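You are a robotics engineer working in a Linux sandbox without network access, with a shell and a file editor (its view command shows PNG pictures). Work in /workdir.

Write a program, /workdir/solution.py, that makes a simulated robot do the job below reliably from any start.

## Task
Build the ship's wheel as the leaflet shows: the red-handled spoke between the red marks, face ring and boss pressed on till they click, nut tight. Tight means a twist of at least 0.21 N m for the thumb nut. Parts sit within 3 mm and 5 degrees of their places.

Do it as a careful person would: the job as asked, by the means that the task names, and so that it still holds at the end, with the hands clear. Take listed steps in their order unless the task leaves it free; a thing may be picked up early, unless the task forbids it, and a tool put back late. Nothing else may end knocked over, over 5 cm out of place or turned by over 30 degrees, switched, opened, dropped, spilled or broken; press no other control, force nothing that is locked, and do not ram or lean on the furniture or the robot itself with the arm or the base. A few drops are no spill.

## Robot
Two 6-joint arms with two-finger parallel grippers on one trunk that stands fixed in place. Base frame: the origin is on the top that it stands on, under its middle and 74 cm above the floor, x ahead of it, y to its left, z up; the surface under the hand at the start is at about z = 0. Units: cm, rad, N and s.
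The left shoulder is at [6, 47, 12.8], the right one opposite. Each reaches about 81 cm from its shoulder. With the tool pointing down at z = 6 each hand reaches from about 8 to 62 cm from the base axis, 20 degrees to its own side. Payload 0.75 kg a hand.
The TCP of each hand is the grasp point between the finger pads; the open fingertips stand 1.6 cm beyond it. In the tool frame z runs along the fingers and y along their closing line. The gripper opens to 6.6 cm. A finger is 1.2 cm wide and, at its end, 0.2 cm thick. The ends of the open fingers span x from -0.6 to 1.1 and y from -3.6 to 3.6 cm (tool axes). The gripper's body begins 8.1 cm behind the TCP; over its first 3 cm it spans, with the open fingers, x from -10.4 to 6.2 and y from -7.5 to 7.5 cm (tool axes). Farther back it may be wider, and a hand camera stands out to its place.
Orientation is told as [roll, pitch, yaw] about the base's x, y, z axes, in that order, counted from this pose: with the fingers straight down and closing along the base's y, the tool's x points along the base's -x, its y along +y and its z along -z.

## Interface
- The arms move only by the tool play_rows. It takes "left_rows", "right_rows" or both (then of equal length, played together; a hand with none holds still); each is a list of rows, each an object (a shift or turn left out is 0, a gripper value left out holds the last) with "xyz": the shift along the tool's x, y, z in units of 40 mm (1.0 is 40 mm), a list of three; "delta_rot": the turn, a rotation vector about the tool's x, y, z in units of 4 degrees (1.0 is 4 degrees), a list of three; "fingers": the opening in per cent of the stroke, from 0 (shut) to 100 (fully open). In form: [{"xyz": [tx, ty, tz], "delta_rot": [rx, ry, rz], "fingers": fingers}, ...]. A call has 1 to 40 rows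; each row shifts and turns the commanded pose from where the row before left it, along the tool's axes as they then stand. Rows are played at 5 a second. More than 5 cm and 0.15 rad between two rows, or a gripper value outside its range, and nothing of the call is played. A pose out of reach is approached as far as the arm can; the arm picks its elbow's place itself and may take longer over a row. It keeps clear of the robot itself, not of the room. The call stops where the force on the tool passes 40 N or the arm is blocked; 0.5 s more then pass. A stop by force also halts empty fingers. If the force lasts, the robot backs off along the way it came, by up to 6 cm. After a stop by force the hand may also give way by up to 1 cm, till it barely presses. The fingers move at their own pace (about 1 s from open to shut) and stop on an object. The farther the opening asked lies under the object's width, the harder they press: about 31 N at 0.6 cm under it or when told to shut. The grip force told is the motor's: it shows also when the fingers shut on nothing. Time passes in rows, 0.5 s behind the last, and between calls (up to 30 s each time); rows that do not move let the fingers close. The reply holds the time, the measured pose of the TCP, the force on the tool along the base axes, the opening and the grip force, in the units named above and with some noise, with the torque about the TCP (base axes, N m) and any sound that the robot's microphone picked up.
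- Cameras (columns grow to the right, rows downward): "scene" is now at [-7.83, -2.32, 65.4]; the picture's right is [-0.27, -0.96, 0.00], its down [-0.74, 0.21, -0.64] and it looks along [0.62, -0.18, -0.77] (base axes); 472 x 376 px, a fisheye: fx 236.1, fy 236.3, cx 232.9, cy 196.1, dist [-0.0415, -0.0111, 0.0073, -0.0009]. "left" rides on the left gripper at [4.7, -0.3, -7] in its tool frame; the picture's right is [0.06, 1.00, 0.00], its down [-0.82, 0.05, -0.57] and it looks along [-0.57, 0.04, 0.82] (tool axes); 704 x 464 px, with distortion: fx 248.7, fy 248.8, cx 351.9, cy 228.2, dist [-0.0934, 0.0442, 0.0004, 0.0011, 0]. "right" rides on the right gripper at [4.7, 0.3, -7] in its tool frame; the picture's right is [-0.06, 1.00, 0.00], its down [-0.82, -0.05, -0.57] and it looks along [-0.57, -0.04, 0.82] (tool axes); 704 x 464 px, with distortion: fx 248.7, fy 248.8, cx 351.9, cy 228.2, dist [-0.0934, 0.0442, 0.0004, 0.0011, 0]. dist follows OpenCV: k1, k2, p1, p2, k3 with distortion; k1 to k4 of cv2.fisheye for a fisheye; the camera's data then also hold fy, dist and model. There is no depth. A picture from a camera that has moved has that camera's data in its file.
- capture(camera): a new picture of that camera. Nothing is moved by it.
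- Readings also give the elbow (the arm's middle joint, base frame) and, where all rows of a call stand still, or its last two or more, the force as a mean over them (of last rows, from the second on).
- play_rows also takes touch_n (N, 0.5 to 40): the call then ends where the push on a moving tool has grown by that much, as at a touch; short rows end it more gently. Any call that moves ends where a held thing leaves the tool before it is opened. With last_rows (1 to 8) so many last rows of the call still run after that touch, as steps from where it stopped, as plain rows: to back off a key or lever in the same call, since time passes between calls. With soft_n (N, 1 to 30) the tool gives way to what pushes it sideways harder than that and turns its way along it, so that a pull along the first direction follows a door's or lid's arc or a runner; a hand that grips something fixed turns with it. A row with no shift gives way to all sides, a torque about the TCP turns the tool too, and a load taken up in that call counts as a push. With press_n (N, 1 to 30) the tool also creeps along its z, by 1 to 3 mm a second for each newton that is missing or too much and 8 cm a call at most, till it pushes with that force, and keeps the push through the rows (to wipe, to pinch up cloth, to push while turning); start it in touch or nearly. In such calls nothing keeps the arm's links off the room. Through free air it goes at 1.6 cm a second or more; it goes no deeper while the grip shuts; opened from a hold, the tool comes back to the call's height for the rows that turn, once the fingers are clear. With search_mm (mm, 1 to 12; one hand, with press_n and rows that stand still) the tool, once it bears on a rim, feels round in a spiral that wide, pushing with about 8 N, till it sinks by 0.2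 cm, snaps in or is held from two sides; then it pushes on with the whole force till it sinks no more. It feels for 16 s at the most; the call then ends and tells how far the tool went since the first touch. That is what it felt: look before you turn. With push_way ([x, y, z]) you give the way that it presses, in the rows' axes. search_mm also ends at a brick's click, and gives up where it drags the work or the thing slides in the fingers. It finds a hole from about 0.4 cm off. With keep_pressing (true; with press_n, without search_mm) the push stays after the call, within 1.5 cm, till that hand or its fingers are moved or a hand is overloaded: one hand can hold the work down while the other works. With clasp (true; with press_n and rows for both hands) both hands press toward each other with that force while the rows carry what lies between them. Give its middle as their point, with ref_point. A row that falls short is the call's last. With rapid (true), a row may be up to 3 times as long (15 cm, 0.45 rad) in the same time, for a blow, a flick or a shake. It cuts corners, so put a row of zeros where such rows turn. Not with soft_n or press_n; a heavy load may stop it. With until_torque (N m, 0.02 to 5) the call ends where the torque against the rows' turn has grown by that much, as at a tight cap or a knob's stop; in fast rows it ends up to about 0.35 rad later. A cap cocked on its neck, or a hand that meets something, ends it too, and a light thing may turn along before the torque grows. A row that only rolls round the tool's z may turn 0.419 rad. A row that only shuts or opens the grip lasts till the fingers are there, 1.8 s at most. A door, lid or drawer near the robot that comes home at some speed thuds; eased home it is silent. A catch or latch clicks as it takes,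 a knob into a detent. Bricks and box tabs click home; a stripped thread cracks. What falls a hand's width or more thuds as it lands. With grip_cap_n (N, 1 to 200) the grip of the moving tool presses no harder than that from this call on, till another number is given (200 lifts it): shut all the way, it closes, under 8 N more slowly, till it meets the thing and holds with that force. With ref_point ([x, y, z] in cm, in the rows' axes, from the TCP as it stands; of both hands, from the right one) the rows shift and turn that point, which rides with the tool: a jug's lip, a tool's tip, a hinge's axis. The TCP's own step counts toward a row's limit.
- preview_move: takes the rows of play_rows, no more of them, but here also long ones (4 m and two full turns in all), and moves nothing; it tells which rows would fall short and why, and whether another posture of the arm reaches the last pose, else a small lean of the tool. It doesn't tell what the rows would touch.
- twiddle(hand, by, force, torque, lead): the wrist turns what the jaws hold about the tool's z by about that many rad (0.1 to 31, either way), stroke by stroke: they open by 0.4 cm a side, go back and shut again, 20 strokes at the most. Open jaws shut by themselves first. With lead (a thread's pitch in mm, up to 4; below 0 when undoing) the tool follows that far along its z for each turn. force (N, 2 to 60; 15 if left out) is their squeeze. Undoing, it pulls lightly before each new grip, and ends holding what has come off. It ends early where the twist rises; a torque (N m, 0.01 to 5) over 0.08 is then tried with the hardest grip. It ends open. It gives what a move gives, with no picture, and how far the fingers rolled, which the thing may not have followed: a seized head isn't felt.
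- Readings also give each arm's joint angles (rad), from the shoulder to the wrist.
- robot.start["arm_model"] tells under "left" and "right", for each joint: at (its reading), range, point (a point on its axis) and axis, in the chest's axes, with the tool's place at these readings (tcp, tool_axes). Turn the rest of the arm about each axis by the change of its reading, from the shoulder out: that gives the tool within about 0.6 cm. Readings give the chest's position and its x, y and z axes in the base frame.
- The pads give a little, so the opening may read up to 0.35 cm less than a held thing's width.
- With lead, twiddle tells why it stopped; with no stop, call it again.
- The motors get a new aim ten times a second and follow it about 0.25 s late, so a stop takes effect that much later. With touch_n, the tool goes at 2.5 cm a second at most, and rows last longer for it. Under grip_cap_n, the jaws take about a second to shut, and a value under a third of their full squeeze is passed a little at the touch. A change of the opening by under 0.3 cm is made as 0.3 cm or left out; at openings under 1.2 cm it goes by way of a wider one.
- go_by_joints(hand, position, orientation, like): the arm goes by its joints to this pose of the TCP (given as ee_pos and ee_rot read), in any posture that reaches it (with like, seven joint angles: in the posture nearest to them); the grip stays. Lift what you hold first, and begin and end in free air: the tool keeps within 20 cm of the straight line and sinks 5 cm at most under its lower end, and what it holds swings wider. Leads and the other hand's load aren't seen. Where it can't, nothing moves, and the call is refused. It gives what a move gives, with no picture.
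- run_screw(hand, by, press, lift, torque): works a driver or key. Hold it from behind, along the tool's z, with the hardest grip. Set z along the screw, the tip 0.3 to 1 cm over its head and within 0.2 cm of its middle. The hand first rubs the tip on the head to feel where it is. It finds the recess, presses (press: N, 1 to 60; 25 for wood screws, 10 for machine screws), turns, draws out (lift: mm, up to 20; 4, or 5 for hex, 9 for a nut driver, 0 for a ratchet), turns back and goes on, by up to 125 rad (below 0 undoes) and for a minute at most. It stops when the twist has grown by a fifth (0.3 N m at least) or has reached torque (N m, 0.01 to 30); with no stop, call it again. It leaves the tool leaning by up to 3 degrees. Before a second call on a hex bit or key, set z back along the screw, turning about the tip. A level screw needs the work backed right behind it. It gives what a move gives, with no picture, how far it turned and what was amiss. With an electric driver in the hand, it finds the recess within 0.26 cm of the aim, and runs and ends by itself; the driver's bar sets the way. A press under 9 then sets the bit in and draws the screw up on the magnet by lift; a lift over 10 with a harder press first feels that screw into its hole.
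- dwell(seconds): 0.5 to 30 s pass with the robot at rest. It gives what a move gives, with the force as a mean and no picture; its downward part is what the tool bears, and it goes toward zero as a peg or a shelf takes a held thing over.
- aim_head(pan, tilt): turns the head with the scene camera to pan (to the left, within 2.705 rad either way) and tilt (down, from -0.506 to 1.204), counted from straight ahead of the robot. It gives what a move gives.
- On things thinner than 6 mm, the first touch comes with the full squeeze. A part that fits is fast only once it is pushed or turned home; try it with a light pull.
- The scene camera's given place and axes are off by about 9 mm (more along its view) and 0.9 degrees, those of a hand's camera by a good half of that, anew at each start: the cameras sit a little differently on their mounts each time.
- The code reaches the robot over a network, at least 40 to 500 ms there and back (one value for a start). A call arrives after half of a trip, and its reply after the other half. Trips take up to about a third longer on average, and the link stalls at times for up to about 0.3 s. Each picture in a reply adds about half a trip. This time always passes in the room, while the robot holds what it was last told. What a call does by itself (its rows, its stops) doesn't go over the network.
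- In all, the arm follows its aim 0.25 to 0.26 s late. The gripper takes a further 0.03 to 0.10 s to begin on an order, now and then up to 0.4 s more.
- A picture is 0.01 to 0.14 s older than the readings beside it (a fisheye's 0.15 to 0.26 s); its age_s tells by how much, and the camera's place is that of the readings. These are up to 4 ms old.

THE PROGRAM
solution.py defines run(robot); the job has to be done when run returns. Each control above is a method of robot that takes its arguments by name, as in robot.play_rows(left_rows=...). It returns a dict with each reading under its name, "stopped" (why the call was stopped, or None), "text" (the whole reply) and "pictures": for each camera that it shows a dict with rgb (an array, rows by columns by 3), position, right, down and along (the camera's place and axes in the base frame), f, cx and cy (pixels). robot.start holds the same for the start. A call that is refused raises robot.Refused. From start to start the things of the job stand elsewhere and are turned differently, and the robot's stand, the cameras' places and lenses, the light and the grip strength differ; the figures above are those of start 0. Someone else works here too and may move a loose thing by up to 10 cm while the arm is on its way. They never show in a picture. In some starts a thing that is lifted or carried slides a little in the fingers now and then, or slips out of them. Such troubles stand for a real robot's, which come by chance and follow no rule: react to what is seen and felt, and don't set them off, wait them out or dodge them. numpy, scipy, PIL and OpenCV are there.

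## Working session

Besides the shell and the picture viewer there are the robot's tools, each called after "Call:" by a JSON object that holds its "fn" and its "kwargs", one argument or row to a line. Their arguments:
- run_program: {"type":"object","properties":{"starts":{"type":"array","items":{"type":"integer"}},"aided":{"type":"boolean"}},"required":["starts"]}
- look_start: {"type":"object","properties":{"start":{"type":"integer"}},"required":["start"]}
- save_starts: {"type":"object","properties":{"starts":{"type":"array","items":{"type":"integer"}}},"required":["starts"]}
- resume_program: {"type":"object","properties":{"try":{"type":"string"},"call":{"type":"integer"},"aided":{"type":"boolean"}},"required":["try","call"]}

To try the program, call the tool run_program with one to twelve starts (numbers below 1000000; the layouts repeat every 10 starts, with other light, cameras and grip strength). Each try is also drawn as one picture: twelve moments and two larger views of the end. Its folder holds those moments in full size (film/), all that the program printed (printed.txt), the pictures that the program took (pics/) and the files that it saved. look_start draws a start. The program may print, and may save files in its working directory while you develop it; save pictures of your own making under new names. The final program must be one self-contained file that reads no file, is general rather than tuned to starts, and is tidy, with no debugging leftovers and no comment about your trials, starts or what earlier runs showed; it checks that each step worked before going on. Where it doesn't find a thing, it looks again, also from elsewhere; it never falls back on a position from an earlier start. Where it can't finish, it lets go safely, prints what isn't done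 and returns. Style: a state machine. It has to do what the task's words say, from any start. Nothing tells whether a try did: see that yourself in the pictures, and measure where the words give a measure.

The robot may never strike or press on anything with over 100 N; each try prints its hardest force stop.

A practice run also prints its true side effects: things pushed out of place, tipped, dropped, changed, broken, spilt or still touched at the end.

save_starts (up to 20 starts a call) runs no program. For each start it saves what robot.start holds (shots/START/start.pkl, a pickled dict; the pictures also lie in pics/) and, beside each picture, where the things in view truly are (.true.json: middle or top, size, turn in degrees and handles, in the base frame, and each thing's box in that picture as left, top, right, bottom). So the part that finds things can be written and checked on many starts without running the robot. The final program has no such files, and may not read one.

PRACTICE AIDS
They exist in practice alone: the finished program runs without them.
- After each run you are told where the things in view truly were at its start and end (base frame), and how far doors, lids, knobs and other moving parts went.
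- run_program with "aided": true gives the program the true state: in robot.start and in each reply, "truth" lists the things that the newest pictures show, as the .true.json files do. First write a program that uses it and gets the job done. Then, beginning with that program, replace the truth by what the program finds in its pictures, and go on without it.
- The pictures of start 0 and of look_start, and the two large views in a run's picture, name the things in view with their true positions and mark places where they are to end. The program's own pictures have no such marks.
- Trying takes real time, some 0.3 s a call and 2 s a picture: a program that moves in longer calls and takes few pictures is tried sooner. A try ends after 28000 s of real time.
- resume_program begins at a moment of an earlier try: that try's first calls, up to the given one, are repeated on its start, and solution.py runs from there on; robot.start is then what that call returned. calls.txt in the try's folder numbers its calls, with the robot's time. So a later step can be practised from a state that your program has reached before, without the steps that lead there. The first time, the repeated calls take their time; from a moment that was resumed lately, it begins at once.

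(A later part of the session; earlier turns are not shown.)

```bash
cd /workdir && ls runs | tail -70 | tr '\n' ' '; echo; for f in runs/04[0-9]*/log.txt runs/03[5-9]*/log.txt; do echo $f; grep -E "creep|nut" $f | tail -24 | cut -c1-200; done 2>/dev/null | head -250
```

```text
041_start114 041_start116 041_start118 042_start110 042_start114 042_start116 042_start118 043_start120 043_start121 043_start122 043_start123 043_start124 043_start125 043_start126 043_start127 043_start128 043_start129 043_start130 043_start134 044_start140 044_start141 044_start142 044_start143 044_start144 044_start145 044_start146 044_start147 044_start148 044_start149 045_start120 045_start121 045_start122 045_start123 045_start124 045_start125 046_start121 046_start122 046_start124 047_start121 047_start122 047_start124 047_start127 048_start121 048_start122 048_start124 048_start129 050_start122 051_start150 051_start151 051_start152 051_start153 051_start154 051_start155 051_start156 051_start157 051_start158 051_start159 052_start1088 052_start1199 052_start200 052_start2303 052_start311 052_start3405 052_start422 052_start533 052_start644 052_start755 052_start866 052_start977 053_start1088 
runs/041_start110/log.txt
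runs/041_start114/log.txt
[1082 1187 v136] == check thumb nut 2 right
[1083 1187 v137] in place? thumb nut 0.951 142 [-0.1 -0.1  6.9  0.2  0.1  0. ] T[0.0, 0.0, 5.6] 137/0
[1083 1187 v137] == fasten thumb nut 2 right
[1083 1187 v137] == screw_nut thumb nut 2 right
[1096 1205 v138] nut 0.922 [0.1 0.  7.4 0.  0.  0. ] T[0.0, 0.0, 5.6] 137/0
[1107 1222 v139] nut 0.893 [-0.   0.   6.3  0.  -0.  -0. ] T[0.0, 0.0, 5.5] -113/0
[1116 1237 v140] nut 0.915 [ 0.  -0.   5.5 -0.  -0.   0. ] T[0.0, 0.0, 5.4] -5/0
[1123 1251 v141] nut 0.843 [ 0.   0.   4.9 -0.   0.  -0. ] T[0.0, 0.0, 5.3] 103/0
[1130 1264 v142] nut 0.821 [-0.  -0.   3.5  0.1 -0.  -0. ] T[0.0, 0.0, 5.3] -148/0
[1139 1279 v143] nut 0.857 [-0.  -0.   2.7  0.  -0.  -0. ] T[0.0, 0.0, 5.2] -39/0
[1146 1294 v144] nut 0.821 [-0.  -0.1  1.7  0.   0.  -0. ] T[0.0, 0.0, 5.1] 69/0
[1153 1311 v145] nut 0.8 [-0.  -0.1  0.9  0.1 -0.   0. ] T[0.0, 0.0, 5.0] 178/0
[1160 1328 v146] nut 0.816 [-0.  -0.1  0.1  0.  -0.  -0. ] T[0.0, 0.0, 4.9] -73/0
[1167 1343 v146] creep -0.0 2.82 [1.8, -2.8, 19.1] [0.19, 0.07, 0.13]
[1168 1345 v146] creep -0.009 2.82 [0.2, -0.8, 17.1] [0.15, 0.04, 0.2]
[1169 1347 v146] creep -0.019 2.82 [1.9, -0.5, 15.9] [0.1, 0.01, 0.23]
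[1170 1348 v146] creep -0.038 2.82 [0.6, -1.0, 17.5] [0.13, 0.06, 0.25]
[1171 1350 v146] creep -0.069 2.82 [-0.7, 1.8, 16.6] [0.04, -0.04, 0.28]
[1172 1352 v146] creep -0.08 2.82 [0.5, -0.2, 15.8] [0.02, -0.02, 0.33]
[1173 1353 v146] creep -0.099 2.82 [0.4, -0.6, 15.5] [-0.02, -0.03, 0.33]
[1174 1355 v146] creep -0.119 2.82 [0.6, -0.5, 15.7] [-0.02, -0.02, 0.41]
[1179 1360 v146] == check thumb nut 2 left
[1180 1360 v147] in place? thumb nut 0.816 141 [ 0.1  0.1 -0.5  0.3  0.1 -0. ] T[0.0, 0.0, 4.8] 107/0
[1180 1360 v147] == fasten thumb nut 2 left
runs/041_start116/log.txt
[1472 1887 v167] nut 0.878 [ 0.3 -0.1  5.6  0.1  0.1 -0. ] T[0.0, 0.0, 5.4] 161/0
[1479 1901 v168] nut 0.799 [ 0.3 -0.2  4.5  0.   0.1 -0. ] T[0.0, 0.0, 5.3] -90/0
[1486 1916 v169] nut 0.729 [ 0.1 -0.2  3.9  0.   0.   0. ] T[0.0, 0.0, 5.3] 19/0
[1495 1932 v170] nut 0.82 [ 0.3 -0.1  3.   0.   0.  -0. ] T[0.0, 0.0, 5.2] 128/0
[1502 1947 v171] nut 0.835 [ 0.2 -0.2  1.8  0.   0.1  0. ] T[0.0, 0.0, 5.1] -124/0
[1511 1967 v172] nut 0.814 [ 0.3 -0.2  1.   0.1  0.1 -0. ] T[0.0, 0.0, 5.0] -17/0
[1520 1988 v173] nut 0.885 [ 0.3 -0.2  0.1  0.1  0.1 -0. ] T[0.0, 0.0, 4.9] 95/0
[1531 2008 v173] creep -0.069 2.88 [-4.2, -7.1, 14.1] [0.11, -0.22, 0.18]
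[1532 2010 v173] creep -0.129 2.88 [-0.4, -0.5, 15.4] [-0.03, -0.08, 0.13]
[1533 2012 v173] creep -0.168 2.86 [1.5, 2.3, 14.4] [-0.06, -0.06, 0.08]
[1534 2013 v173] creep -0.209 2.84 [1.0, 2.8, 15.7] [0.03, 0.08, 0.01]
[1535 2015 v173] creep -0.248 2.82 [1.9, 3.6, 14.2] [-0.03, 0.15, 0.04]
[1536 2017 v173] creep -0.326 2.82 [-3.4, -6.0, 13.2] [0.16, -0.08, 0.08]
[1540 2023 v174] nut 0.821 [ 0.2 -0.3 -0.4  0.1  0.1 -0. ] T[0.0, 0.0, 4.9] -74/0
[1547 2034 v174] creep -0.089 2.79 [2.5, 3.9, 17.2] [-0.21, 0.0, 0.15]
[1548 2036 v174] creep -0.098 2.79 [3.3, 5.1, 16.8] [-0.15, 0.02, 0.23]
[1549 2037 v174] creep -0.109 2.79 [1.4, 1.3, 14.9] [0.02, -0.09, 0.29]
[1550 2039 v174] creep -0.119 2.79 [0.2, -0.3, 15.0] [-0.11, -0.08, 0.33]
[1551 2041 v174] creep -0.137 2.82 [-2.2, -3.3, 15.1] [0.05, -0.13, 0.34]
[1552 2043 v174] creep -0.158 2.82 [-1.9, -2.3, 14.7] [-0.02, -0.16, 0.34]
[1553 2044 v174] creep -0.168 2.82 [1.3, 2.1, 16.3] [-0.17, 0.0, 0.37]
[1558 2050 v174] == check thumb nut 2 right
[1559 2050 v175] in place? thumb nut 0.852 142 [ 0.2 -0.3 -1.   0.2  0.2 -0. ] T[0.0, 0.0, 4.8] -84/0
[1559 2050 v175] == fasten thumb nut 2 right
runs/041_start118/log.txt
[735 863 v100] nut 0.921 [-0.   0.2  7.2 -0.   0.  -0. ] T[0.0, 0.1, 5.6] -19/0
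[746 880 v101] nut 0.907 [ 0.   0.1  6.4 -0.   0.  -0. ] T[0.0, 0.0, 5.5] 90/0
[759 899 v102] nut 0.855 [ 0.1  0.1  5.5 -0.   0.  -0. ] T[0.0, 0.0, 5.4] -162/0
[768 914 v103] nut 0.855 [ 0.   0.1  4.7 -0.   0.1 -0. ] T[0.0, 0.0, 5.3] -52/0
[777 930 v104] nut 0.841 [ 0.1  0.1  3.7 -0.   0.1 -0. ] T[0.0, 0.0, 5.3] 59/0
[788 947 v105] nut 0.835 [ 0.1  0.1  2.8 -0.1  0.  -0. ] T[0.0, 0.0, 5.2] 166/0
[801 968 v106] nut 0.783 [ 0.   0.1  1.9 -0.   0.  -0. ] T[0.0, 0.0, 5.1] -83/0
[812 989 v107] nut 0.761 [ 0.1  0.1  1.  -0.   0.1 -0. ] T[0.0, 0.0, 5.0] 25/0
[819 1005 v108] nut 0.884 [ 0.1  0.1  0.1 -0.   0.1 -0. ] T[0.0, 0.0, 4.9] 133/0
[824 1018 v108] creep -0.049 2.81 [-3.8, 4.2, 14.4] [-0.12, -0.15, 0.08]
[825 1020 v108] creep -0.058 2.81 [-3.5, 4.6, 13.7] [-0.13, -0.22, 0.14]
[826 1022 v108] creep -0.09 2.81 [-2.1, 1.1, 14.1] [-0.1, -0.14, 0.14]
[827 1023 v108] creep -0.099 2.81 [-0.1, -1.1, 17.1] [0.2, -0.07, 0.08]
[828 1025 v108] creep -0.13 2.81 [3.5, -4.9, 19.4] [0.28, -0.03, 0.11]
[829 1027 v108] creep -0.15 2.81 [3.5, -4.9, 18.5] [0.27, -0.03, 0.15]
[830 1028 v108] creep -0.171 2.81 [0.1, -1.4, 15.1] [0.0, -0.2, 0.21]
[831 1030 v108] creep -0.171 2.81 [2.6, -4.8, 16.1] [0.15, -0.1, 0.22]
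[832 1032 v108] creep -0.182 2.81 [-3.0, 1.9, 13.1] [-0.17, -0.26, 0.31]
[833 1034 v108] creep -0.214 2.81 [-2.5, 1.3, 13.5] [-0.08, -0.25, 0.31]
[834 1035 v108] creep -0.233 2.82 [-1.0, 0.8, 15.8] [0.06, -0.22, 0.34]
[835 1037 v108] creep -0.243 2.82 [1.6, -3.4, 16.8] [0.11, 0.03, 0.39]
[840 1042 v108] == check thumb nut 2 left
[841 1042 v109] in place? thumb nut 0.793 140 [-0.1  0.1 -0.  -0.  -0.  -0. ] T[0.0, 0.0, 4.8] -49/0
[841 1042 v109] == fasten thumb nut 2 left
runs/042_start110/log.txt
[866 945 v112] == grip thumb nut 2 right
[876 954 v112] == carry thumb nut 2 right
[883 963 v112] == line_up thumb nut 2 right
[887 966 v114] == lower thumb nut 2 right
[891 970 v115] == release thumb nut 2 right
[896 975 v115] == check thumb nut 2 right
[897 975 v116] in place? thumb nut 0.9 140 [-0.6  0.1  7.1 -0.3 -0.3 -0. ] T[0.0, 0.0, 5.6] -80/0
[897 975 v116] == fasten thumb nut 2 right
[897 975 v116] == screw_nut thumb nut 2 right
[903 985 v117] nut 0.879 [-0.3 -0.1  6.6 -0.  -0.   0. ] T[0.0, 0.0, 5.6] -80/0
[914 1002 v118] nut 0.813 [-0.2 -0.1  6.  -0.  -0.  -0. ] T[0.0, 0.0, 5.5] 28/0
[923 1017 v119] nut 0.856 [-0.2 -0.   5.3 -0.  -0.  -0. ] T[0.0, 0.0, 5.4] 138/0
[934 1034 v120] nut 0.827 [-0.2 -0.   4.3 -0.  -0.   0. ] T[0.0, 0.0, 5.3] -113/0
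[945 1051 v121] nut 0.777 [-0.2 -0.   3.6 -0.  -0.   0. ] T[0.0, 0.0, 5.3] -6/0
[954 1066 v122] nut 0.813 [-0.1 -0.1  2.3  0.   0.   0. ] T[0.0, 0.0, 5.2] 106/0
[963 1086 v123] nut 0.814 [-0.1 -0.1  1.5 -0.  -0.   0. ] T[0.0, 0.0, 5.1] -146/0
[972 1104 v124] nut 0.806 [-0.1 -0.1  0.7 -0.  -0.   0. ] T[0.0, 0.0, 5.0] -38/0
[981 1123 v125] nut 0.835 [-0.1 -0.  -0.1  0.  -0.   0. ] T[0.0, 0.0, 4.9] 71/0
[988 1137 v125] creep 0.008 2.83 [-0.6, -4.8, 14.6] [0.16, -0.04, 0.26]
[989 1139 v125] creep 0.008 2.83 [-0.3, -4.5, 14.1] [0.2, -0.04, 0.31]
[990 1140 v125] creep -0.072 2.83 [0.1, 0.7, 15.6] [0.12, 0.0, 0.38]
[995 1145 v125] == check thumb nut 2 right
[996 1145 v126] in place? thumb nut 0.759 141 [-0.5  0.1  0.  -0.  -0.  -0. ] T[0.0, 0.0, 4.8] -109/0
[996 1145 v126] == fasten thumb nut 2 right
runs/042_start114/log.txt
[968 1074 v129] == lower thumb nut 2 right
[972 1078 v130] == release thumb nut 2 right
[977 1083 v130] == check thumb nut 2 right
[978 1083 v131] in place? thumb nut 0.958 142 [ 0.4 -0.   6.8 -0.1  0.2  0. ] T[0.0, 0.0, 5.6] 143/0
[978 1083 v131] == fasten thumb nut 2 right
[978 1083 v131] == screw_nut thumb nut 2 right
[991 1101 v132] nut 0.837 [ 0.1  0.   7.2  0.   0.  -0. ] T[0.0, 0.0, 5.6] 143/0
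[1000 1116 v133] nut 0.921 [ 0.2  0.1  6.1 -0.   0.  -0. ] T[0.0, 0.0, 5.5] -110/0
[1009 1132 v134] nut 0.879 [ 0.   0.1  5.4 -0.  -0.   0. ] T[0.0, 0.0, 5.4] -1/0
[1018 1149 v135] nut 0.829 [ 0.   0.1  4.6 -0.  -0.   0. ] T[0.0, 0.0, 5.3] 109/0
[1029 1166 v136] nut 0.83 [ 0.1  0.   3.4  0.1 -0.   0. ] T[0.0, 0.0, 5.3] -143/0
[1038 1182 v137] nut 0.821 [-0.  -0.   2.5  0.  -0.  -0. ] T[0.0, 0.0, 5.2] -34/0
[1047 1197 v138] nut 0.807 [ 0.   0.   1.7  0.   0.  -0. ] T[0.0, 0.0, 5.1] 74/0
[1054 1214 v139] nut 0.807 [-0.   0.   0.8  0.  -0.  -0. ] T[0.0, 0.0, 5.0] -176/0
[1061 1231 v140] nut 0.816 [ 0.1  0.  -0.1 -0.  -0.   0. ] T[0.0, 0.0, 4.9] -68/0
[1068 1246 v140] creep -0.028 2.82 [1.1, -0.7, 16.8] [0.18, 0.07, 0.22]
[1069 1248 v140] creep -0.048 2.82 [0.9, -1.6, 16.7] [0.1, 0.06, 0.24]
[1070 1249 v140] creep -0.088 2.82 [1.8, -1.9, 17.7] [0.14, 0.08, 0.27]
[1071 1251 v140] creep -0.108 2.82 [1.5, -0.8, 16.4] [0.14, 0.06, 0.26]
[1072 1253 v140] creep -0.118 2.82 [-0.3, -1.4, 15.1] [0.03, -0.03, 0.34]
[1073 1254 v140] creep -0.14 2.82 [-1.4, 2.6, 13.6] [-0.15, -0.21, 0.38]
[1078 1259 v140] == check thumb nut 2 left
[1079 1259 v141] in place? thumb nut 0.78 141 [ 0.   0.3 -0.5  0.5  1.   0. ] T[0.0, 0.0, 4.8] 128/0
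[1079 1259 v141] == fasten thumb nut 2 left
runs/042_start116/log.txt
[1064 1371 v140] nut 0.793 [-0.1 -0.2  2.7  0.   0.  -0. ] T[0.0, 0.0, 5.2] 97/0
[1073 1388 v141] nut 0.763 [-0.1 -0.2  1.7  0.  -0.   0. ] T[0.0, 0.0, 5.1] -154/0
[1086 1412 v142] nut 0.836 [-0.  -0.3  0.9  0.1  0.   0. ] T[0.0, 0.0, 5.0] -47/0
[1097 1433 v142] creep -0.038 2.79 [0.4, 0.4, 19.1] [-0.04, 0.25, 0.12]
[1098 1434 v142] creep -0.039 2.79 [-4.9, -7.5, 15.0] [0.08, -0.06, 0.15]
[1099 1436 v142] creep -0.04 2.79 [1.9, 2.5, 21.0] [-0.18, 0.39, 0.16]
[1100 1438 v142] creep -0.041 2.79 [-0.6, -3.6, 15.5] [0.04, 0.2, 0.23]
[1101 1440 v142] creep -0.04 2.79 [4.5, 4.9, 19.9] [-0.11, 0.61, 0.26]
[1102 1442 v142] creep -0.041 2.79 [-0.7, -2.1, 18.0] [-0.06, 0.07, 0.22]
[1103 1443 v142] creep -0.031 2.79 [6.8, 8.8, 20.9] [-0.15, 0.6, 0.22]
[1104 1445 v142] creep -0.041 2.79 [0.1, -1.7, 17.1] [0.02, 0.18, 0.26]
[1105 1447 v142] creep -0.033 2.79 [3.2, 5.9, 18.7] [-0.24, 0.23, 0.27]
[1106 1449 v142] creep -0.035 2.79 [5.8, 8.8, 21.5] [-0.3, 0.22, 0.28]
[1107 1450 v142] creep -0.033 2.79 [-4.5, -6.6, 12.3] [0.37, 0.07, 0.23]
[1108 1452 v142] creep -0.035 2.79 [4.6, 7.3, 19.9] [-0.27, 0.23, 0.23]
[1109 1454 v142] creep -0.043 2.79 [-2.9, -5.9, 14.7] [0.38, 0.03, 0.2]
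[1113 1459 v143] nut 0.841 [ 0.4  0.4  0.3 -0.1  0.  -0. ] T[0.0, 0.0, 5.0] -172/0
[1126 1484 v144] nut 0.779 [ 0.3  0.3 -0.6 -0.   0.  -0. ] T[0.0, 0.0, 4.9] -61/0
[1133 1496 v144] creep -0.05 2.84 [0.4, 1.3, 16.4] [-0.11, -0.05, 0.33]
[1134 1498 v144] creep -0.05 2.84 [-4.6, -10.2, 13.7] [0.13, -0.16, 0.34]
[1135 1500 v144] creep -0.07 2.84 [-1.4, -4.1, 15.9] [-0.02, -0.12, 0.39]
[1140 1505 v144] == check thumb nut 2 right
[1141 1505 v145] in place? thumb nut 0.793 140 [ 0.3  0.5 -0.9 -0.3 -0.1  0. ] T[0.0, 0.0, 4.8] -117/0
[1141 1505 v145] == fasten thumb nut 2 right
runs/042_start118/log.txt
[1114 1302 v150] nut 0.87 [ 0.4 -0.1  1.4 -0.   0.1 -0. ] T[0.0, 0.0, 5.0] 18/0
[1121 1318 v151] nut 0.827 [ 0.4 -0.1  0.3 -0.   0.1  0. ] T[0.0, 0.0, 4.9] 130/0
[1128 1333 v151] creep -0.021 2.87 [0.5, -1.3, 16.2] [0.09, -0.05, 0.14]
[1129 1335 v151] creep -0.02 2.87 [-1.0, 1.4, 15.1] [-0.05, -0.24, 0.19]
[1130 1336 v151] creep -0.061 2.87 [-1.2, 0.7, 15.0] [-0.04, -0.2, 0.15]
[1131 1338 v151] creep -0.109 2.87 [-1.6, 1.7, 16.4] [-0.04, -0.17, 0.14]
[1132 1340 v151] creep -0.136 2.84 [0.0, -0.2, 14.5] [-0.03, -0.16, 0.02]
[1133 1341 v151] creep -0.195 2.82 [3.6, -5.6, 18.8] [0.26, -0.05, -0.04]
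[1134 1343 v151] creep -0.226 2.81 [3.5, -1.8, 17.1] [0.2, -0.01, 0.07]
[1135 1345 v151] creep -0.287 2.81 [3.5, -5.5, 17.2] [0.21, -0.08, 0.11]
[1136 1346 v151] creep -0.319 2.81 [3.6, -5.8, 18.4] [0.24, -0.06, 0.15]
[1140 1352 v152] nut 0.87 [ 0.4 -0.  -0.2 -0.   0.1  0. ] T[0.0, 0.0, 4.9] -47/0
[1147 1362 v152] creep -0.051 2.81 [2.0, -5.2, 18.1] [0.21, -0.04, 0.05]
[1148 1364 v152] creep -0.109 2.81 [2.7, -5.4, 18.8] [0.12, 0.04, 0.14]
[1149 1366 v152] creep -0.133 2.81 [1.1, -3.3, 15.7] [0.06, -0.12, 0.12]
[1150 1368 v152] creep -0.14 2.81 [-2.0, 1.0, 13.3] [-0.17, -0.1, 0.23]
[1151 1369 v152] creep -0.162 2.81 [-2.8, 1.2, 13.7] [-0.13, -0.08, 0.25]
[1152 1371 v152] creep -0.171 2.81 [0.7, -3.3, 15.4] [0.03, 0.0, 0.21]
[1153 1373 v152] creep -0.19 2.81 [1.2, -3.9, 16.1] [0.02, -0.01, 0.26]
[1154 1374 v152] creep -0.199 2.81 [0.5, -3.3, 15.4] [0.01, 0.0, 0.29]
[1155 1376 v152] creep -0.239 2.81 [-4.0, 1.9, 13.0] [-0.18, -0.1, 0.37]
[1160 1381 v152] == check thumb nut 2 left
[1161 1381 v153] in place? thumb nut 0.761 142 [ 0.5 -0.2 -0.4 -0.1  0.6  0. ] T[0.0, 0.0, 4.8] -51/0
[1161 1381 v153] == fasten thumb nut 2 left
runs/043_start120/log.txt
[808 944 v104] nut 0.844 [ 0.  -0.1  1.7  0.   0.  -0. ] T[0.0, 0.0, 5.1] -154/0
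[817 968 v105] nut 0.844 [ 0.  -0.1  1.   0.   0.  -0. ] T[0.0, 0.0, 5.0] -43/0
[828 988 v106] nut 0.837 [ 0.1 -0.1  0.2  0.   0.  -0. ] T[0.0, 0.0, 4.9] 65/0
[833 1000 v106] creep -0.014 2.81 [0.8, 1.3, 18.2] [-0.05, 0.14, 0.13]
[834 1002 v106] creep -0.054 2.81 [-1.3, -3.8, 13.7] [0.24, -0.08, 0.25]
[835 1003 v106] creep -0.075 2.81 [-1.0, -2.3, 15.0] [0.25, 0.06, 0.28]
[836 1005 v106] creep -0.106 2.81 [-0.1, -1.5, 15.2] [0.19, -0.04, 0.28]
[837 1006 v106] creep -0.128 2.83 [0.8, 0.8, 16.7] [-0.06, 0.13, 0.32]
[838 1008 v106] creep -0.196 2.83 [-0.2, 3.2, 19.6] [-0.08, 0.21, 0.21]
[839 1010 v106] creep -0.197 2.83 [1.1, 3.7, 18.8] [0.0, 0.2, 0.22]
[840 1011 v106] creep -0.205 2.83 [1.0, 4.5, 18.6] [-0.06, 0.23, 0.27]
[841 1013 v106] creep -0.195 2.83 [-2.2, -3.7, 10.7] [0.6, 0.08, 0.33]
[842 1015 v106] creep -0.204 2.86 [1.2, 2.2, 15.8] [0.0, 0.18, 0.34]
[843 1016 v106] creep -0.215 2.86 [-0.9, -4.2, 13.1] [0.49, 0.02, 0.36]
[844 1018 v106] creep -0.215 2.86 [2.1, 4.5, 18.4] [0.06, 0.13, 0.34]
[845 1020 v106] creep -0.207 2.88 [-0.8, 3.2, 17.1] [0.08, 0.09, 0.34]
[849 1025 v107] nut 0.851 [ 0.2 -0.1 -0.3  0.   0.  -0. ] T[0.0, 0.0, 4.8] -124/0
[856 1035 v107] creep -0.01 2.81 [-1.0, -4.9, 13.9] [0.19, -0.09, 0.15]
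[857 1036 v107] creep -0.064 2.81 [-1.5, -5.7, 14.0] [0.23, -0.1, 0.29]
[858 1038 v107] creep -0.106 2.81 [-1.2, -4.7, 13.0] [0.2, -0.07, 0.36]
[859 1040 v107] creep -0.144 2.83 [1.8, 4.8, 17.3] [-0.18, -0.02, 0.4]
[864 1044 v107] == check thumb nut 2 right
[865 1044 v108] in place? thumb nut 0.806 144 [ 0.2  0.1 -0.4  1.  -0.2 -0. ] T[0.0, 0.0, 4.8] -124/0
[865 1044 v108] == fasten thumb nut 2 right
runs/043_start121/log.txt
[729 809 v95] == check thumb nut 2 right
[730 809 v96] in place? thumb nut 0.88 142 [-0.4 -0.   7.5  0.  -0.  -0. ] T[0.0, 0.0, 5.6] 92/0
[730 809 v96] == fasten thumb nut 2 right
[730 809 v96] == screw_nut thumb nut 2 right
[736 819 v97] nut 0.844 [-0.1  0.1  6.8 -0.  -0.   0. ] T[0.0, 0.0, 5.6] 92/0
[745 833 v98] nut 0.907 [-0.1  0.1  6.  -0.  -0.  -0. ] T[0.0, 0.0, 5.5] -161/0
[756 850 v99] nut 0.893 [-0.1  0.   5.2 -0.  -0.  -0. ] T[0.0, 0.0, 5.4] -52/0
[765 864 v100] nut 0.85 [-0.1  0.   4.2 -0.  -0.   0. ] T[0.0, 0.0, 5.3] 56/0
[774 879 v101] nut 0.849 [-0.   0.1  3.2 -0.1  0.  -0. ] T[0.0, 0.0, 5.3] 167/0
[783 894 v102] nut 0.85 [-0.1  0.1  2.4 -0.   0.   0. ] T[0.0, 0.0, 5.2] -84/0
[796 915 v103] nut 0.82 [-0.   0.1  1.5 -0.  -0.   0. ] T[0.0, 0.0, 5.1] 24/0
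[807 935 v104] nut 0.863 [-0.1  0.1  0.7 -0.   0.  -0. ] T[0.0, 0.0, 5.0] 134/0
[816 953 v105] nut 0.813 [-0.1  0.1 -0.2 -0.  -0.   0. ] T[0.0, 0.0, 4.9] -116/0
[825 968 v105] creep -0.043 2.8 [-0.4, -3.8, 14.6] [0.23, 0.06, 0.19]
[826 970 v105] creep -0.082 2.81 [2.1, 4.4, 20.5] [-0.04, 0.16, 0.12]
[827 972 v105] creep -0.081 2.81 [-0.8, -3.7, 13.0] [0.41, 0.11, 0.25]
[828 973 v105] creep -0.08 2.81 [0.8, 3.5, 19.4] [-0.06, 0.23, 0.23]
[829 975 v105] creep -0.082 2.81 [-1.4, -4.5, 13.3] [0.38, 0.19, 0.26]
[830 976 v105] creep -0.081 2.81 [2.0, 4.1, 19.9] [-0.05, 0.29, 0.31]
[831 978 v105] creep -0.083 2.81 [1.7, -0.9, 17.3] [0.18, 0.31, 0.36]
[832 980 v105] creep -0.085 2.81 [2.2, 3.6, 19.6] [0.01, 0.27, 0.37]
[837 984 v105] == check thumb nut 2 right
[838 984 v106] in place? thumb nut 0.794 141 [-0.2 -0.1 -0.3 -0.6 -0.8  0. ] T[0.0, 0.0, 4.8] 72/0
[838 984 v106] == fasten thumb nut 2 right
runs/043_start122/log.txt
[839 1135 v108] == approach thumb nut 2 right
[849 1155 v109] == recover thumb nut 2 right
[849 1155 v109] == find_part thumb nut 2 right
[864 1182 v111] == plan_grasp thumb nut 2 right
[864 1182 v111] == approach thumb nut 2 right
[871 1194 v112] == plan_grasp thumb nut 2 right
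[871 1194 v112] == approach thumb nut 2 right
[881 1207 v113] == recover thumb nut 2 right
[881 1207 v113] == find_part thumb nut 2 right
[890 1222 v114] == plan_grasp thumb nut 2 right
[890 1222 v114] == approach thumb nut 2 right
[897 1235 v115] == recover thumb nut 2 right
[897 1235 v115] == find_part thumb nut 2 right
[903 1247 v116] == plan_grasp thumb nut 2 right
[903 1247 v116] == approach thumb nut 2 right
[914 1267 v118] == recover thumb nut 2 right
[914 1267 v118] == find_part thumb nut 2 right
[923 1284 v119] == plan_grasp thumb nut 2 right
[923 1284 v119] == approach thumb nut 2 right
[931 1298 v120] == recover thumb nut 2 right
[931 1298 v120] == find_part thumb nut 2 right
[946 1320 v122] == plan_grasp thumb nut 2 right
[946 1320 v122] == approach thumb nut 2 right
```

```bash
cd /workdir && ls runs/042_start116 runs/052_start1088 | head -30; sed -n 800,850p runs/052_start1088/calls.txt | cut -c1-220; cat runs/052_start1088/printed.txt; grep -n "NUT_SHAPE\|^NUT\|^PLATE\|PLATE_SHAPE" src/c_models.py src/d_parts.py
```

```text
runs/042_start116:
calls.txt
film
film.png
lessons.txt
log.txt
mycalls.txt
pics
printed.txt
solution.py
v

runs/052_start1088:
calls.txt
film
film.png
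pics
printed.txt
solution.py
800 973.2 s play_rows
801 976.9 s play_rows
802 977.7 s go_by_joints
803 979.0 s play_rows
804 982.8 s play_rows
805 983.0 s capture
806 985.0 s go_by_joints
807 985.9 s go_by_joints
808 987.4 s play_rows
809 988.6 s play_rows
810 992.3 s play_rows
811 993.2 s go_by_joints
812 994.4 s play_rows
813 998.3 s play_rows
814 998.4 s capture
815 1000.2 s go_by_joints
816 1001.1 s go_by_joints
817 1002.0 s go_by_joints
818 1002.9 s go_by_joints
819 1004.1 s play_rows
820 1005.4 s play_rows
821 1012.5 s play_rows
822 1013.4 s go_by_joints
823 1014.8 s play_rows
824 1018.7 s play_rows
825 1018.9 s capture
826 1020.8 s go_by_joints
827 1021.7 s go_by_joints
828 1022.6 s go_by_joints
829 1023.5 s go_by_joints
830 1024.4 s go_by_joints
831 1025.4 s go_by_joints
832 1026.8 s play_rows
833 1028.1 s play_rows
834 1034.7 s play_rows
835 1036.7 s play_rows
836 1038.4 s play_rows
837 1040.0 s play_rows
838 1041.7 s play_rows
839 1043.4 s play_rows
840 1045.0 s play_rows
841 1046.7 s play_rows
842 1048.3 s play_rows
843 1049.2 s go_by_joints
844 1050.5 s play_rows
845 1051.4 s go_by_joints
846 1052.3 s go_by_joints
847 1053.2 s go_by_joints
848 1053.4 s capture
849 1055.6 s go_by_joints
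850 1056.5 s go_by_joints
Setback with the thumb nut: it is not in the fingers.
The wheel is built.
src/c_models.py:132:            edges = [moved(place, shape.outline(carry(inv(place), eye))[::3 if shape in (PLATE_SHAPE, NUT_SHAPE) else 1])
src/c_models.py:149:PLATE_SHAPE = Turned([(0.445, 0), (2.8, 0), (2.8, 0.78), (2.6, 1), (0.445, 1), (0.445, 0)],
src/c_models.py:151:NUT_SHAPE = Turned([(0.4, 0), (1.48, 0), (1.48, 1), (0.4, 1), (0.4, 0)],
src/d_parts.py:213:PLATE = Part("hub plate", PLATE_SHAPE, [(circle(1.6, 1, 12), is_brass)], 0.95)
src/d_parts.py:214:NUT = Part("thumb nut", NUT_SHAPE, [(circle(0.95, 1, 12), is_grey)], 1, cell=0.1)
```

```bash
cd /workdir && sed -n 1075,1145p runs/042_start116/mycalls.txt | cut -c1-260; cat dev/debug.py | head -120; cat dev/full.py; cat dev/tip.py
```

```text
1078 1393.9 go_by_joints {'hand': 'right'} [34.31, 1.56, 6.77] F [0.9, 1.9, -0.9] M [0.11, -0.11, 0.0] 4.77 0.0 
1079 1394.9 go_by_joints {'hand': 'right'} [34.22, 1.47, 6.56] F [5.9, 9.0, 2.4] M [-0.17, 0.05, 0.02] 4.77 0.1 
1080 1396.5 play_rows {'right_rows': 2} [34.22, 1.49, 6.55] F [5.8, 9.4, 0.8] M [-0.07, 0.17, 0.05] 2.84 33.0 
1081 1397.9 play_rows {'right_rows': 3} [34.22, 1.5, 6.53] F [8.2, 11.4, 12.2] M [-0.22, 0.13, 0.03] 2.84 32.8 
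1082 1405.1 play_rows {'right_rows': 32, 'until_torque': 0.12} [34.29, 1.48, 6.43] F [1.7, -0.1, 7.7] M [-0.07, 0.06, 0.02] 2.84 32.6 
1083 1406.1 go_by_joints {'hand': 'right'} [34.29, 1.46, 6.45] F [-4.4, -6.4, -0.6] M [0.3, -0.13, 0.01] 2.84 33.0 
1084 1407.6 play_rows {'right_rows': 2} [34.26, 1.41, 6.48] F [-3.3, -7.6, -2.0] M [0.17, -0.08, -0.01] 4.84 0.0 
1085 1411.6 play_rows {'right_rows': 16} [34.32, 1.54, 6.69] F [-1.8, -3.8, -0.4] M [0.1, -0.05, -0.02] 4.84 0.1 
1086 1411.6 capture {'camera': 'right'} 
1087 1414.2 go_by_joints {'hand': 'right'} [34.31, 1.58, 6.74] F [8.5, 15.1, 0.4] M [-0.16, 0.09, 0.01] 4.84 0.2 
1088 1415.2 go_by_joints {'hand': 'right'} [34.16, 1.46, 6.47] F [3.8, 5.2, 1.1] M [-0.06, -0.05, 0.04] 4.84 0.1 
1089 1416.2 go_by_joints {'hand': 'right'} [34.15, 1.45, 6.45] F [-2.6, -4.8, 0.9] M [-0.16, 0.1, -0.03] 4.84 0.0 
1090 1417.2 go_by_joints {'hand': 'right'} [34.19, 1.49, 6.43] F [-7.6, -12.5, -2.4] M [0.13, -0.06, -0.03] 4.84 0.1 
1091 1418.2 go_by_joints {'hand': 'right'} [34.29, 1.53, 6.79] F [0.5, 0.3, 0.4] M [-0.1, 0.03, -0.01] 4.84 0.0 
1092 1419.2 go_by_joints {'hand': 'right'} [34.34, 1.45, 6.37] F [6.8, 9.6, 1.7] M [-0.14, 0.12, 0.02] 4.84 0.2 
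1093 1420.7 play_rows {'right_rows': 2} [34.15, 1.45, 6.21] F [2.1, 5.6, 0.4] M [-0.3, 0.04, -0.02] 2.82 32.8 
1094 1422.1 play_rows {'right_rows': 3} [34.14, 1.46, 6.19] F [-1.3, -1.2, 4.9] M [0.14, -0.17, -0.04] 2.82 32.8 
1095 1428.7 play_rows {'right_rows': 32, 'until_torque': 0.12} [34.3, 1.54, 6.17] F [5.2, 6.9, 6.7] M [-0.17, 0.25, -0.06] 2.79 33.2 {'stopped': 'stopped in row 14 (right hand): the torque grew by the amount asked; the commanded pose is now the measured one', 
1096 1430.9 play_rows {'right_rows': 7} [34.29, 1.54, 6.14] F [-6.9, -10.8, 13.9] M [0.22, 0.14, -0.08] 2.79 32.7 
1097 1432.6 play_rows {'right_rows': 5} [34.3, 1.55, 6.13] F [0.4, 0.4, 19.1] M [-0.04, 0.25, 0.12] 2.79 33.0 
1098 1434.4 play_rows {'right_rows': 5} [34.3, 1.54, 6.13] F [-4.9, -7.5, 15.0] M [0.08, -0.06, 0.15] 2.79 33.2 
1099 1436.2 play_rows {'right_rows': 5} [34.3, 1.55, 6.13] F [1.9, 2.5, 21.0] M [-0.18, 0.39, 0.16] 2.79 32.9 
1100 1438.0 play_rows {'right_rows': 5} [34.31, 1.54, 6.13] F [-0.6, -3.6, 15.5] M [0.04, 0.2, 0.23] 2.79 32.9 
1101 1439.8 play_rows {'right_rows': 5} [34.31, 1.55, 6.13] F [4.5, 4.9, 19.9] M [-0.11, 0.61, 0.26] 2.79 32.7 
1102 1441.5 play_rows {'right_rows': 5} [34.31, 1.54, 6.13] F [-0.7, -2.1, 18.0] M [-0.06, 0.07, 0.22] 2.79 32.7 
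1103 1443.3 play_rows {'right_rows': 5} [34.32, 1.54, 6.14] F [6.8, 8.8, 20.9] M [-0.15, 0.6, 0.22] 2.79 33.3 
1104 1445.1 play_rows {'right_rows': 5} [34.32, 1.53, 6.13] F [0.1, -1.7, 17.1] M [0.02, 0.18, 0.26] 2.79 33.3 
1105 1446.9 play_rows {'right_rows': 5} [34.33, 1.53, 6.14] F [3.2, 5.9, 18.7] M [-0.24, 0.23, 0.27] 2.79 33.1 
1106 1448.6 play_rows {'right_rows': 5} [34.33, 1.53, 6.14] F [5.8, 8.8, 21.5] M [-0.3, 0.22, 0.28] 2.79 33.0 
1107 1450.4 play_rows {'right_rows': 5} [34.33, 1.52, 6.14] F [-4.5, -6.6, 12.3] M [0.37, 0.07, 0.23] 2.79 32.8 
1108 1452.2 play_rows {'right_rows': 5} [34.34, 1.52, 6.14] F [4.6, 7.3, 19.9] M [-0.27, 0.23, 0.23] 2.79 32.6 
1109 1454.0 play_rows {'right_rows': 5} [34.33, 1.51, 6.13] F [-2.9, -5.9, 14.7] M [0.38, 0.03, 0.2] 2.79 33.2 
1110 1455.0 go_by_joints {'hand': 'right'} [34.33, 1.5, 6.17] F [-4.1, -6.4, -0.7] M [0.37, 0.07, 0.03] 2.79 33.3 
1111 1456.6 play_rows {'right_rows': 2} [34.68, 1.36, 6.17] F [9.1, 9.9, 5.3] M [-0.23, 0.16, 0.01] 4.77 0.0 
1112 1459.4 play_rows {'right_rows': 10} [34.46, 1.45, 6.22] F [0.0, -0.4, -0.8] M [-0.02, 0.05, 0.0] 4.8 0.1 
1113 1459.4 capture {'camera': 'right'} 
1114 1461.7 go_by_joints {'hand': 'right'} [34.45, 1.49, 6.46] F [-1.2, -2.6, -3.3] M [0.16, -0.12, -0.02] 4.8 0.1 
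1115 1462.7 go_by_joints {'hand': 'right'} [34.13, 1.47, 6.62] F [8.8, 13.4, 0.0] M [-0.04, -0.04, -0.03] 4.8 0.0 
1116 1463.7 go_by_joints {'hand': 'right'} [34.11, 1.49, 6.67] F [-2.7, -3.0, 2.6] M [-0.14, 0.11, 0.01] 4.8 0.2 
1117 1464.7 go_by_joints {'hand': 'right'} [34.25, 1.44, 6.34] F [-8.2, -12.4, -1.9] M [0.07, 0.0, -0.02] 4.8 0.2 
1118 1465.8 go_by_joints {'hand': 'right'} [34.28, 1.47, 6.57] F [-1.5, -3.7, -4.9] M [0.11, -0.15, -0.01] 4.8 0.0 
1119 1466.8 go_by_joints {'hand': 'right'} [34.16, 1.49, 6.6] F [4.7, 7.9, -1.5] M [0.07, -0.12, -0.03] 4.8 0.1 
1120 1468.3 play_rows {'right_rows': 2} [34.17, 1.44, 6.64] F [4.3, 5.4, -1.7] M [0.01, 0.15, 0.01] 2.88 33.4 
1121 1469.7 play_rows {'right_rows': 3} [34.16, 1.44, 6.61] F [-7.4, -10.8, 3.4] M [0.27, -0.17, -0.06] 2.88 33.2 
1122 1477.3 play_rows {'right_rows': 32, 'until_torque': 0.12} [34.26, 1.4, 6.49] F [4.3, 5.5, 10.0] M [-0.17, -0.02, 0.06] 2.86 32.9 
1123 1478.3 go_by_joints {'hand': 'right'} [34.26, 1.38, 6.51] F [-2.8, -4.2, -0.6] M [0.3, -0.2, -0.02] 2.86 32.8 
1124 1479.7 play_rows {'right_rows': 2} [34.27, 1.39, 6.53] F [2.4, 3.9, 0.3] M [-0.21, 0.08, 0.04] 4.77 0.1 
1125 1483.7 play_rows {'right_rows': 16} [34.3, 1.43, 6.85] F [-2.8, -3.5, -1.2] M [0.06, -0.02, 0.0] 4.77 0.0 
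1126 1483.7 capture {'camera': 'right'} 
1127 1485.8 go_by_joints {'hand': 'right'} [34.31, 1.45, 6.86] F [-2.7, -4.6, 0.5] M [-0.08, 0.04, 0.0] 4.77 0.2 
1128 1486.8 go_by_joints {'hand': 'right'} [34.23, 1.44, 6.42] F [-4.9, -8.5, -0.7] M [-0.03, 0.0, 0.04] 4.77 0.0 
1129 1488.4 play_rows {'right_rows': 2} [34.18, 1.43, 6.36] F [-5.1, -8.7, 2.2] M [0.03, -0.08, 0.01] 2.86 32.7 
1130 1489.8 play_rows {'right_rows': 3} [34.18, 1.43, 6.35] F [-5.4, -8.6, 2.5] M [0.13, -0.11, 0.02] 2.86 33.1 
1131 1492.1 play_rows {'right_rows': 32, 'until_torque': 0.12} [34.19, 1.48, 6.34] F [2.6, 3.5, 2.6] M [-0.16, 0.13, -0.08] 2.84 33.2 {'stopped': 'stopped in row 8 (right hand): the torque grew by the amount asked; the commanded pose is now the measured one', 
1132 1494.2 play_rows {'right_rows': 7} [34.2, 1.53, 6.3] F [-2.4, -2.8, 14.3] M [0.07, -0.17, 0.03] 2.84 32.9 
1133 1496.0 play_rows {'right_rows': 5} [34.2, 1.53, 6.29] F [0.4, 1.3, 16.4] M [-0.11, -0.05, 0.33] 2.84 32.8 
1134 1497.8 play_rows {'right_rows': 5} [34.2, 1.53, 6.29] F [-4.6, -10.2, 13.7] M [0.13, -0.16, 0.34] 2.84 33.3 
1135 1499.6 play_rows {'right_rows': 5} [34.21, 1.54, 6.27] F [-1.4, -4.1, 15.9] M [-0.02, -0.12, 0.39] 2.84 32.9 
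1136 1500.7 go_by_joints {'hand': 'right'} [34.2, 1.52, 6.31] F [-8.1, -12.6, -8.1] M [0.3, -0.03, 0.05] 2.84 32.7 
1137 1502.2 play_rows {'right_rows': 2} [34.24, 1.58, 6.31] F [1.8, 4.5, 1.9] M [-0.2, 0.1, 0.0] 4.84 0.1 
1138 1503.2 go_by_joints {'hand': 'right'} [34.28, 1.63, 6.68] F [-2.6, -3.2, -4.0] M [0.13, -0.15, 0.01] 4.84 0.0 
1139 1504.3 go_by_joints {'hand': 'right'} [34.29, 1.64, 8.51] F [-1.7, -1.7, -3.8] M [0.16, -0.09, 0.0] 4.84 0.0 
1140 1505.3 go_by_joints {'hand': 'right'} [34.25, 1.52, 10.37] F [-0.7, -1.1, -4.5] M [0.17, -0.11, 0.04] 4.84 0.0 
1141 1505.3 capture {'camera': 'right'} 
1142 1508.5 play_rows {'right_rows': 2} [34.25, 1.6, 10.71] F [0.5, 0.6, -2.8] M [0.07, -0.06, 0.0] 6.6 0.0 
1143 1509.5 go_by_joints {'hand': 'right'} [34.29, 1.65, 10.54] F [5.4, 11.2, 2.1] M [-0.07, 0.05, 0.03] 6.6 0.0 
1144 1516.0 play_rows {'right_rows': 28} [34.08, -34.18, 25.17] F [4.1, 1.6, 0.2] M [0.11, -0.18, -0.02] 6.6 0.0 
1145 1517.0 go_by_joints {'hand': 'right'} [34.02, -34.28, 25.25] F [7.7, 2.9, 3.3] M [0.04, 0.04, 0.02] 6.6 0.0 
1146 1518.0 go_by_joints {'hand': 'right'} [33.73, -34.49, 25.61] F [7.0, 3.8, 2.9] M [0.06, -0.12, -0.01] 6.6 0.0 
1147 1518.0 capture {'camera': 'right'} 
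1148 1521.3 go_by_joints {'hand': 'right'} [33.66, -34.56, 25.61] F [-3.8, -1.2, -3.8] M [0.08, -0.18, -0.01] 6.6 0.0 
import pickle, time, os
np.set_printoptions(precision=3, suppress=True, linewidth=220)
class Spy:
    def __init__(s, robot):
        s.r = robot; s.start = robot.start; s.Refused = robot.Refused; s.n = 0; s.t = robot.start.get('time', 0); s.truth = robot.start.get('truth')
    def __getattr__(s, name):
        def call(**k):
            brief = {a: (len(b) if a.endswith('rows') and isinstance(b, list) else b) for a, b in k.items() if a not in ('like', 'position', 'orientation')}
            try: r = getattr(s.r, name)(**k)
            except s.Refused as e:
                DEBUG.log('REFUSED', name, brief, e); raise
            s.n += 1; s.t = r.get('time', s.t); s.truth = r.get('truth') or s.truth
            if name == 'capture': s.rgb = r['pictures'][k['camera']]
            extra = {a: b for a, b in r.items() if not a.startswith(('left_', 'right_', 'chest', 'head', 'left joints', 'right joints')) and a not in ('time', 'text', 'pictures', 'truth', 'taken') and b is not None}
            h = k.get('hand') or ('left' if 'left_rows' in k else 'right')
            print(s.n, s.t, name, brief, *([r[h + '_ee_pos'], 'F', r[h + '_ft_force'], 'M', r[h + '_moment'], r[h + '_opening'], r[h + '_grip_force']] if h + '_ee_pos' in r else []), extra or '', file=DEBUG.calls, flush=True)
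            extra.pop('stops so far', None)
            if extra: DEBUG.log('   >>', name, str(extra)[:300])
            return r
        return call
class Debug:
    def __init__(s):
        s.f = open('log.txt', 'w'); s.calls = open('mycalls.txt', 'w'); s.les = open('lessons.txt', 'w'); s.k = 0; s.robot = None; os.makedirs('v', exist_ok=True); s.pending = None
    def wrap(s, robot):
        s.robot = Spy(robot); return s.robot
    def log(s, *a):
        print('[%d %.0f v%d]' % (s.robot.n, s.robot.t, s.k), *[np.round(x, 3) if isinstance(x, (float, np.floating)) else x for x in a], file=s.f, flush=True)
    def view(s, arm, view):
        s.flush(); s.k += 1; view.number = s.k; view.fits = []; pic = s.robot.rgb
        cv2.imwrite('v/%03d.jpg' % s.k, pic['rgb'][..., ::-1], [1, 95])
        s.pending = (view, dict({a: b for a, b in pic.items() if a != 'rgb'}, pose=view.pose.copy(), tool=view.tool, hidden=cv2.imencode('.png', view.hidden)[1], side=arm and arm.side, opening=arm and arm.opening, truth=s.robot.truth))
        s.flush()
    def flush(s):
        if s.pending: pickle.dump(dict(s.pending[1], fits=s.pending[0].fits), open('v/%03d.pkl' % s.pending[0].number, 'wb'))
    def fit(s, view, frame, points, found, name):
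        if hasattr(view, 'fits'): view.fits.append((name, frame, view.project(carry(frame, points)).astype(np.float16), found))
    def step(s, arm, goal, change):
        print(s.robot.n, arm.side[0], (change * 1000).round(0), ((arm.joints - goal) * 1000).round(0), (10 * difference(arm.chain.forward(arm.joints), arm.chain.forward(goal))[:3]).round(1), '|', *goal.round(3), s.job.arm.opening, s.now, file=s.les, flush=True)
    def true(s, name):
        return [t for t in (s.robot.truth or []) if t['name'] == name]
DEBUG = Debug()
def _mm(six): return np.r_[six[:3] * 10, np.degrees(six[3:])].round(1)
def _brief(part, step=None):
    name = {'boss': 'red boss', 'red-handled spoke': 'red handled spoke'}.get(part.name, part.name); w = DEBUG.true('wheel back')
    T = DEBUG.true(name)
    if name == 'spoke' and w: T = [t for t in T if norm(np.subtract(t['centre'], w[0]['centre'])) < 13 and abs(wrap(np.radians(t['yaw'] - w[0]['yaw']) - bearing((step or DEBUG.job.step).place[:, 0]))) < .35]
    return ' '.join('T%s %d/%d' % (np.round(np.array(t['centre']) - ([*w[0]['centre'][:2], 0] if w and name != 'wheel back' else 0), 1).tolist(), t['yaw'], t['tilt']) for t in T)
def _state(job, state):
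    DEBUG.job = job; DEBUG.now = state.__name__; DEBUG.log('==', state.__name__, job.part.name if job.steps else '', len(job.steps), job.arm.side)
DEBUG.mm, DEBUG.brief, DEBUG.state = _mm, _brief, _state
def _trouble(job, trouble):
    DEBUG.log('!! TROUBLE', trouble)
    try:
        r = job.robot.r.capture(camera='scene'); DEBUG.robot.n += 1
        cv2.imwrite('v/%03d_scene.jpg' % DEBUG.k, r['pictures']['scene']['rgb'][..., ::-1], [1, 95])
        name = {'boss': 'red boss', 'red-handled spoke': 'red handled spoke'}.get(job.part.name, job.part.name)
        DEBUG.log('   truth', [(t['centre'], t['yaw'], t['tilt']) for t in r.get('truth') or [] if t['name'] in (name, 'wheel back')])
    except Exception as e: DEBUG.log('   no scene', e)
DEBUG.trouble = _trouble

def _path(arm, path):
    c = [arm.crowding(j) for j in path]
    if max(c) > .5: DEBUG.log('CROWDED', arm.side, round(max(c), 1), np.argmax(c), len(c), arm.chain.forward(path[np.argmax(c)])[:3, 3].round(), path[np.argmax(c)])
DEBUG.path = _path
def run(robot):
    job = Job(DEBUG.wrap(robot))
    try: job.run()
    finally: DEBUG.flush()
class Tipper(Job):
    """Tips the nut and the boss over on purpose before they are built in."""
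    PATIENCE = 8
    def __init__(s, robot):
        super().__init__(robot)
        s.rng = np.random.default_rng(int(abs(robot.start['left_ee_pos'][0] * 1e4 + robot.start['pictures']['scene']['f'] * 1e3)))
        s.steps = s.steps[8:]; s.take_up_step(); s.left = {NUT: list(NUTS), BOSS: list(BOSSES)}; s.wrong = False
    def state_of(s):
        return [(t['centre'], t['tilt']) for t in DEBUG.true({'boss': 'red boss'}.get(s.part.name, s.part.name))]
    def sight_tumbled(s):
        super().sight_tumbled()
        if s.wrong and tilt(s.lying) < 2.4:
            s.wrong = False; print('  WRONG WAY')
            s.lying = s.lying @ pose(UP, turn([PI, 0, 0]))
    def screw_nut(s):
        if s.strokes > 14: print('STOP'); return None
        return super().screw_nut()
    def take_off_nut(s):
        print('  take off', s.state_of()); return super().take_off_nut()
    def plan_grasp(s):
        if not (s.left.get(s.part) and tilt(s.lying) < 1):
            if s.part in TUMBLED: print('  plan', s.part.name, int(np.degrees(tilt(s.lying))), s.lying[:3, 3].round(1), s.state_of())
            return super().plan_grasp()
        arm = s.arm
        arm.travel(viewpoint(arm, s.lying[:3, 3], 15, 0)); s.sight_lying()
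        if tilt(s.lying) > 1: return s.plan_grasp
        if s.origin is None: s.origin = s.lying
        s.wrong = s.left[s.part].pop(0); s.step.setbacks = 0; s.tried = []
        print('TIP', s.part.name, s.wrong, 'from', s.state_of())
        start = s.slanted_grasp(carry(s.lying, .7 * UP), s.step.turns, .67)
        board = DEBUG.boards
        for _ in range(200):
            spot = np.array([s.rng.uniform(22, 44), s.rng.uniform(-48, -12), 0])
            loc = carry(inv(board), spot); on = abs(loc[0]) < BW and abs(loc[1]) < BD
            if min(abs(abs(loc[0]) - BW), abs(abs(loc[1]) - BD)) < 2: continue
            spot[2] = .9 * on + s.part.shape.radius + .1
            end = s.slanted_grasp(spot, [s.rng.uniform(0, 7)], -.9)
            if end is not None and norm((spot - s.wheel_at[arm][:3, 3])[:2]) > 17: break
        s.handled = True
        arm.set_opening(s.step.gape); arm.travel(shifted(start, 3 * UP)); arm.move(start, step=.7); arm.ease(); arm.set_opening(0)
        arm.travel(shifted(end, 2 * UP)); arm.move(end, step=.7); s.free_hands()
        s.facing = (end @ inv(start) @ s.lying)[:3, 2]
        s.hint, s.lying = spot + [s.rng.normal(0, 3), s.rng.normal(0, 3), 0], None
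        return s.find_part
BW, BD = 15.5, 12
def run(robot):
    b = min((t for t in robot.start['truth'] if t['name'] == 'wheel parts board'), key=lambda t: t['centre'][1]); print(b)
    DEBUG.boards = level(b['centre'], np.radians(b['yaw']))
    job = Tipper(DEBUG.wrap(robot))
    try: job.run()
    finally: DEBUG.flush()
```

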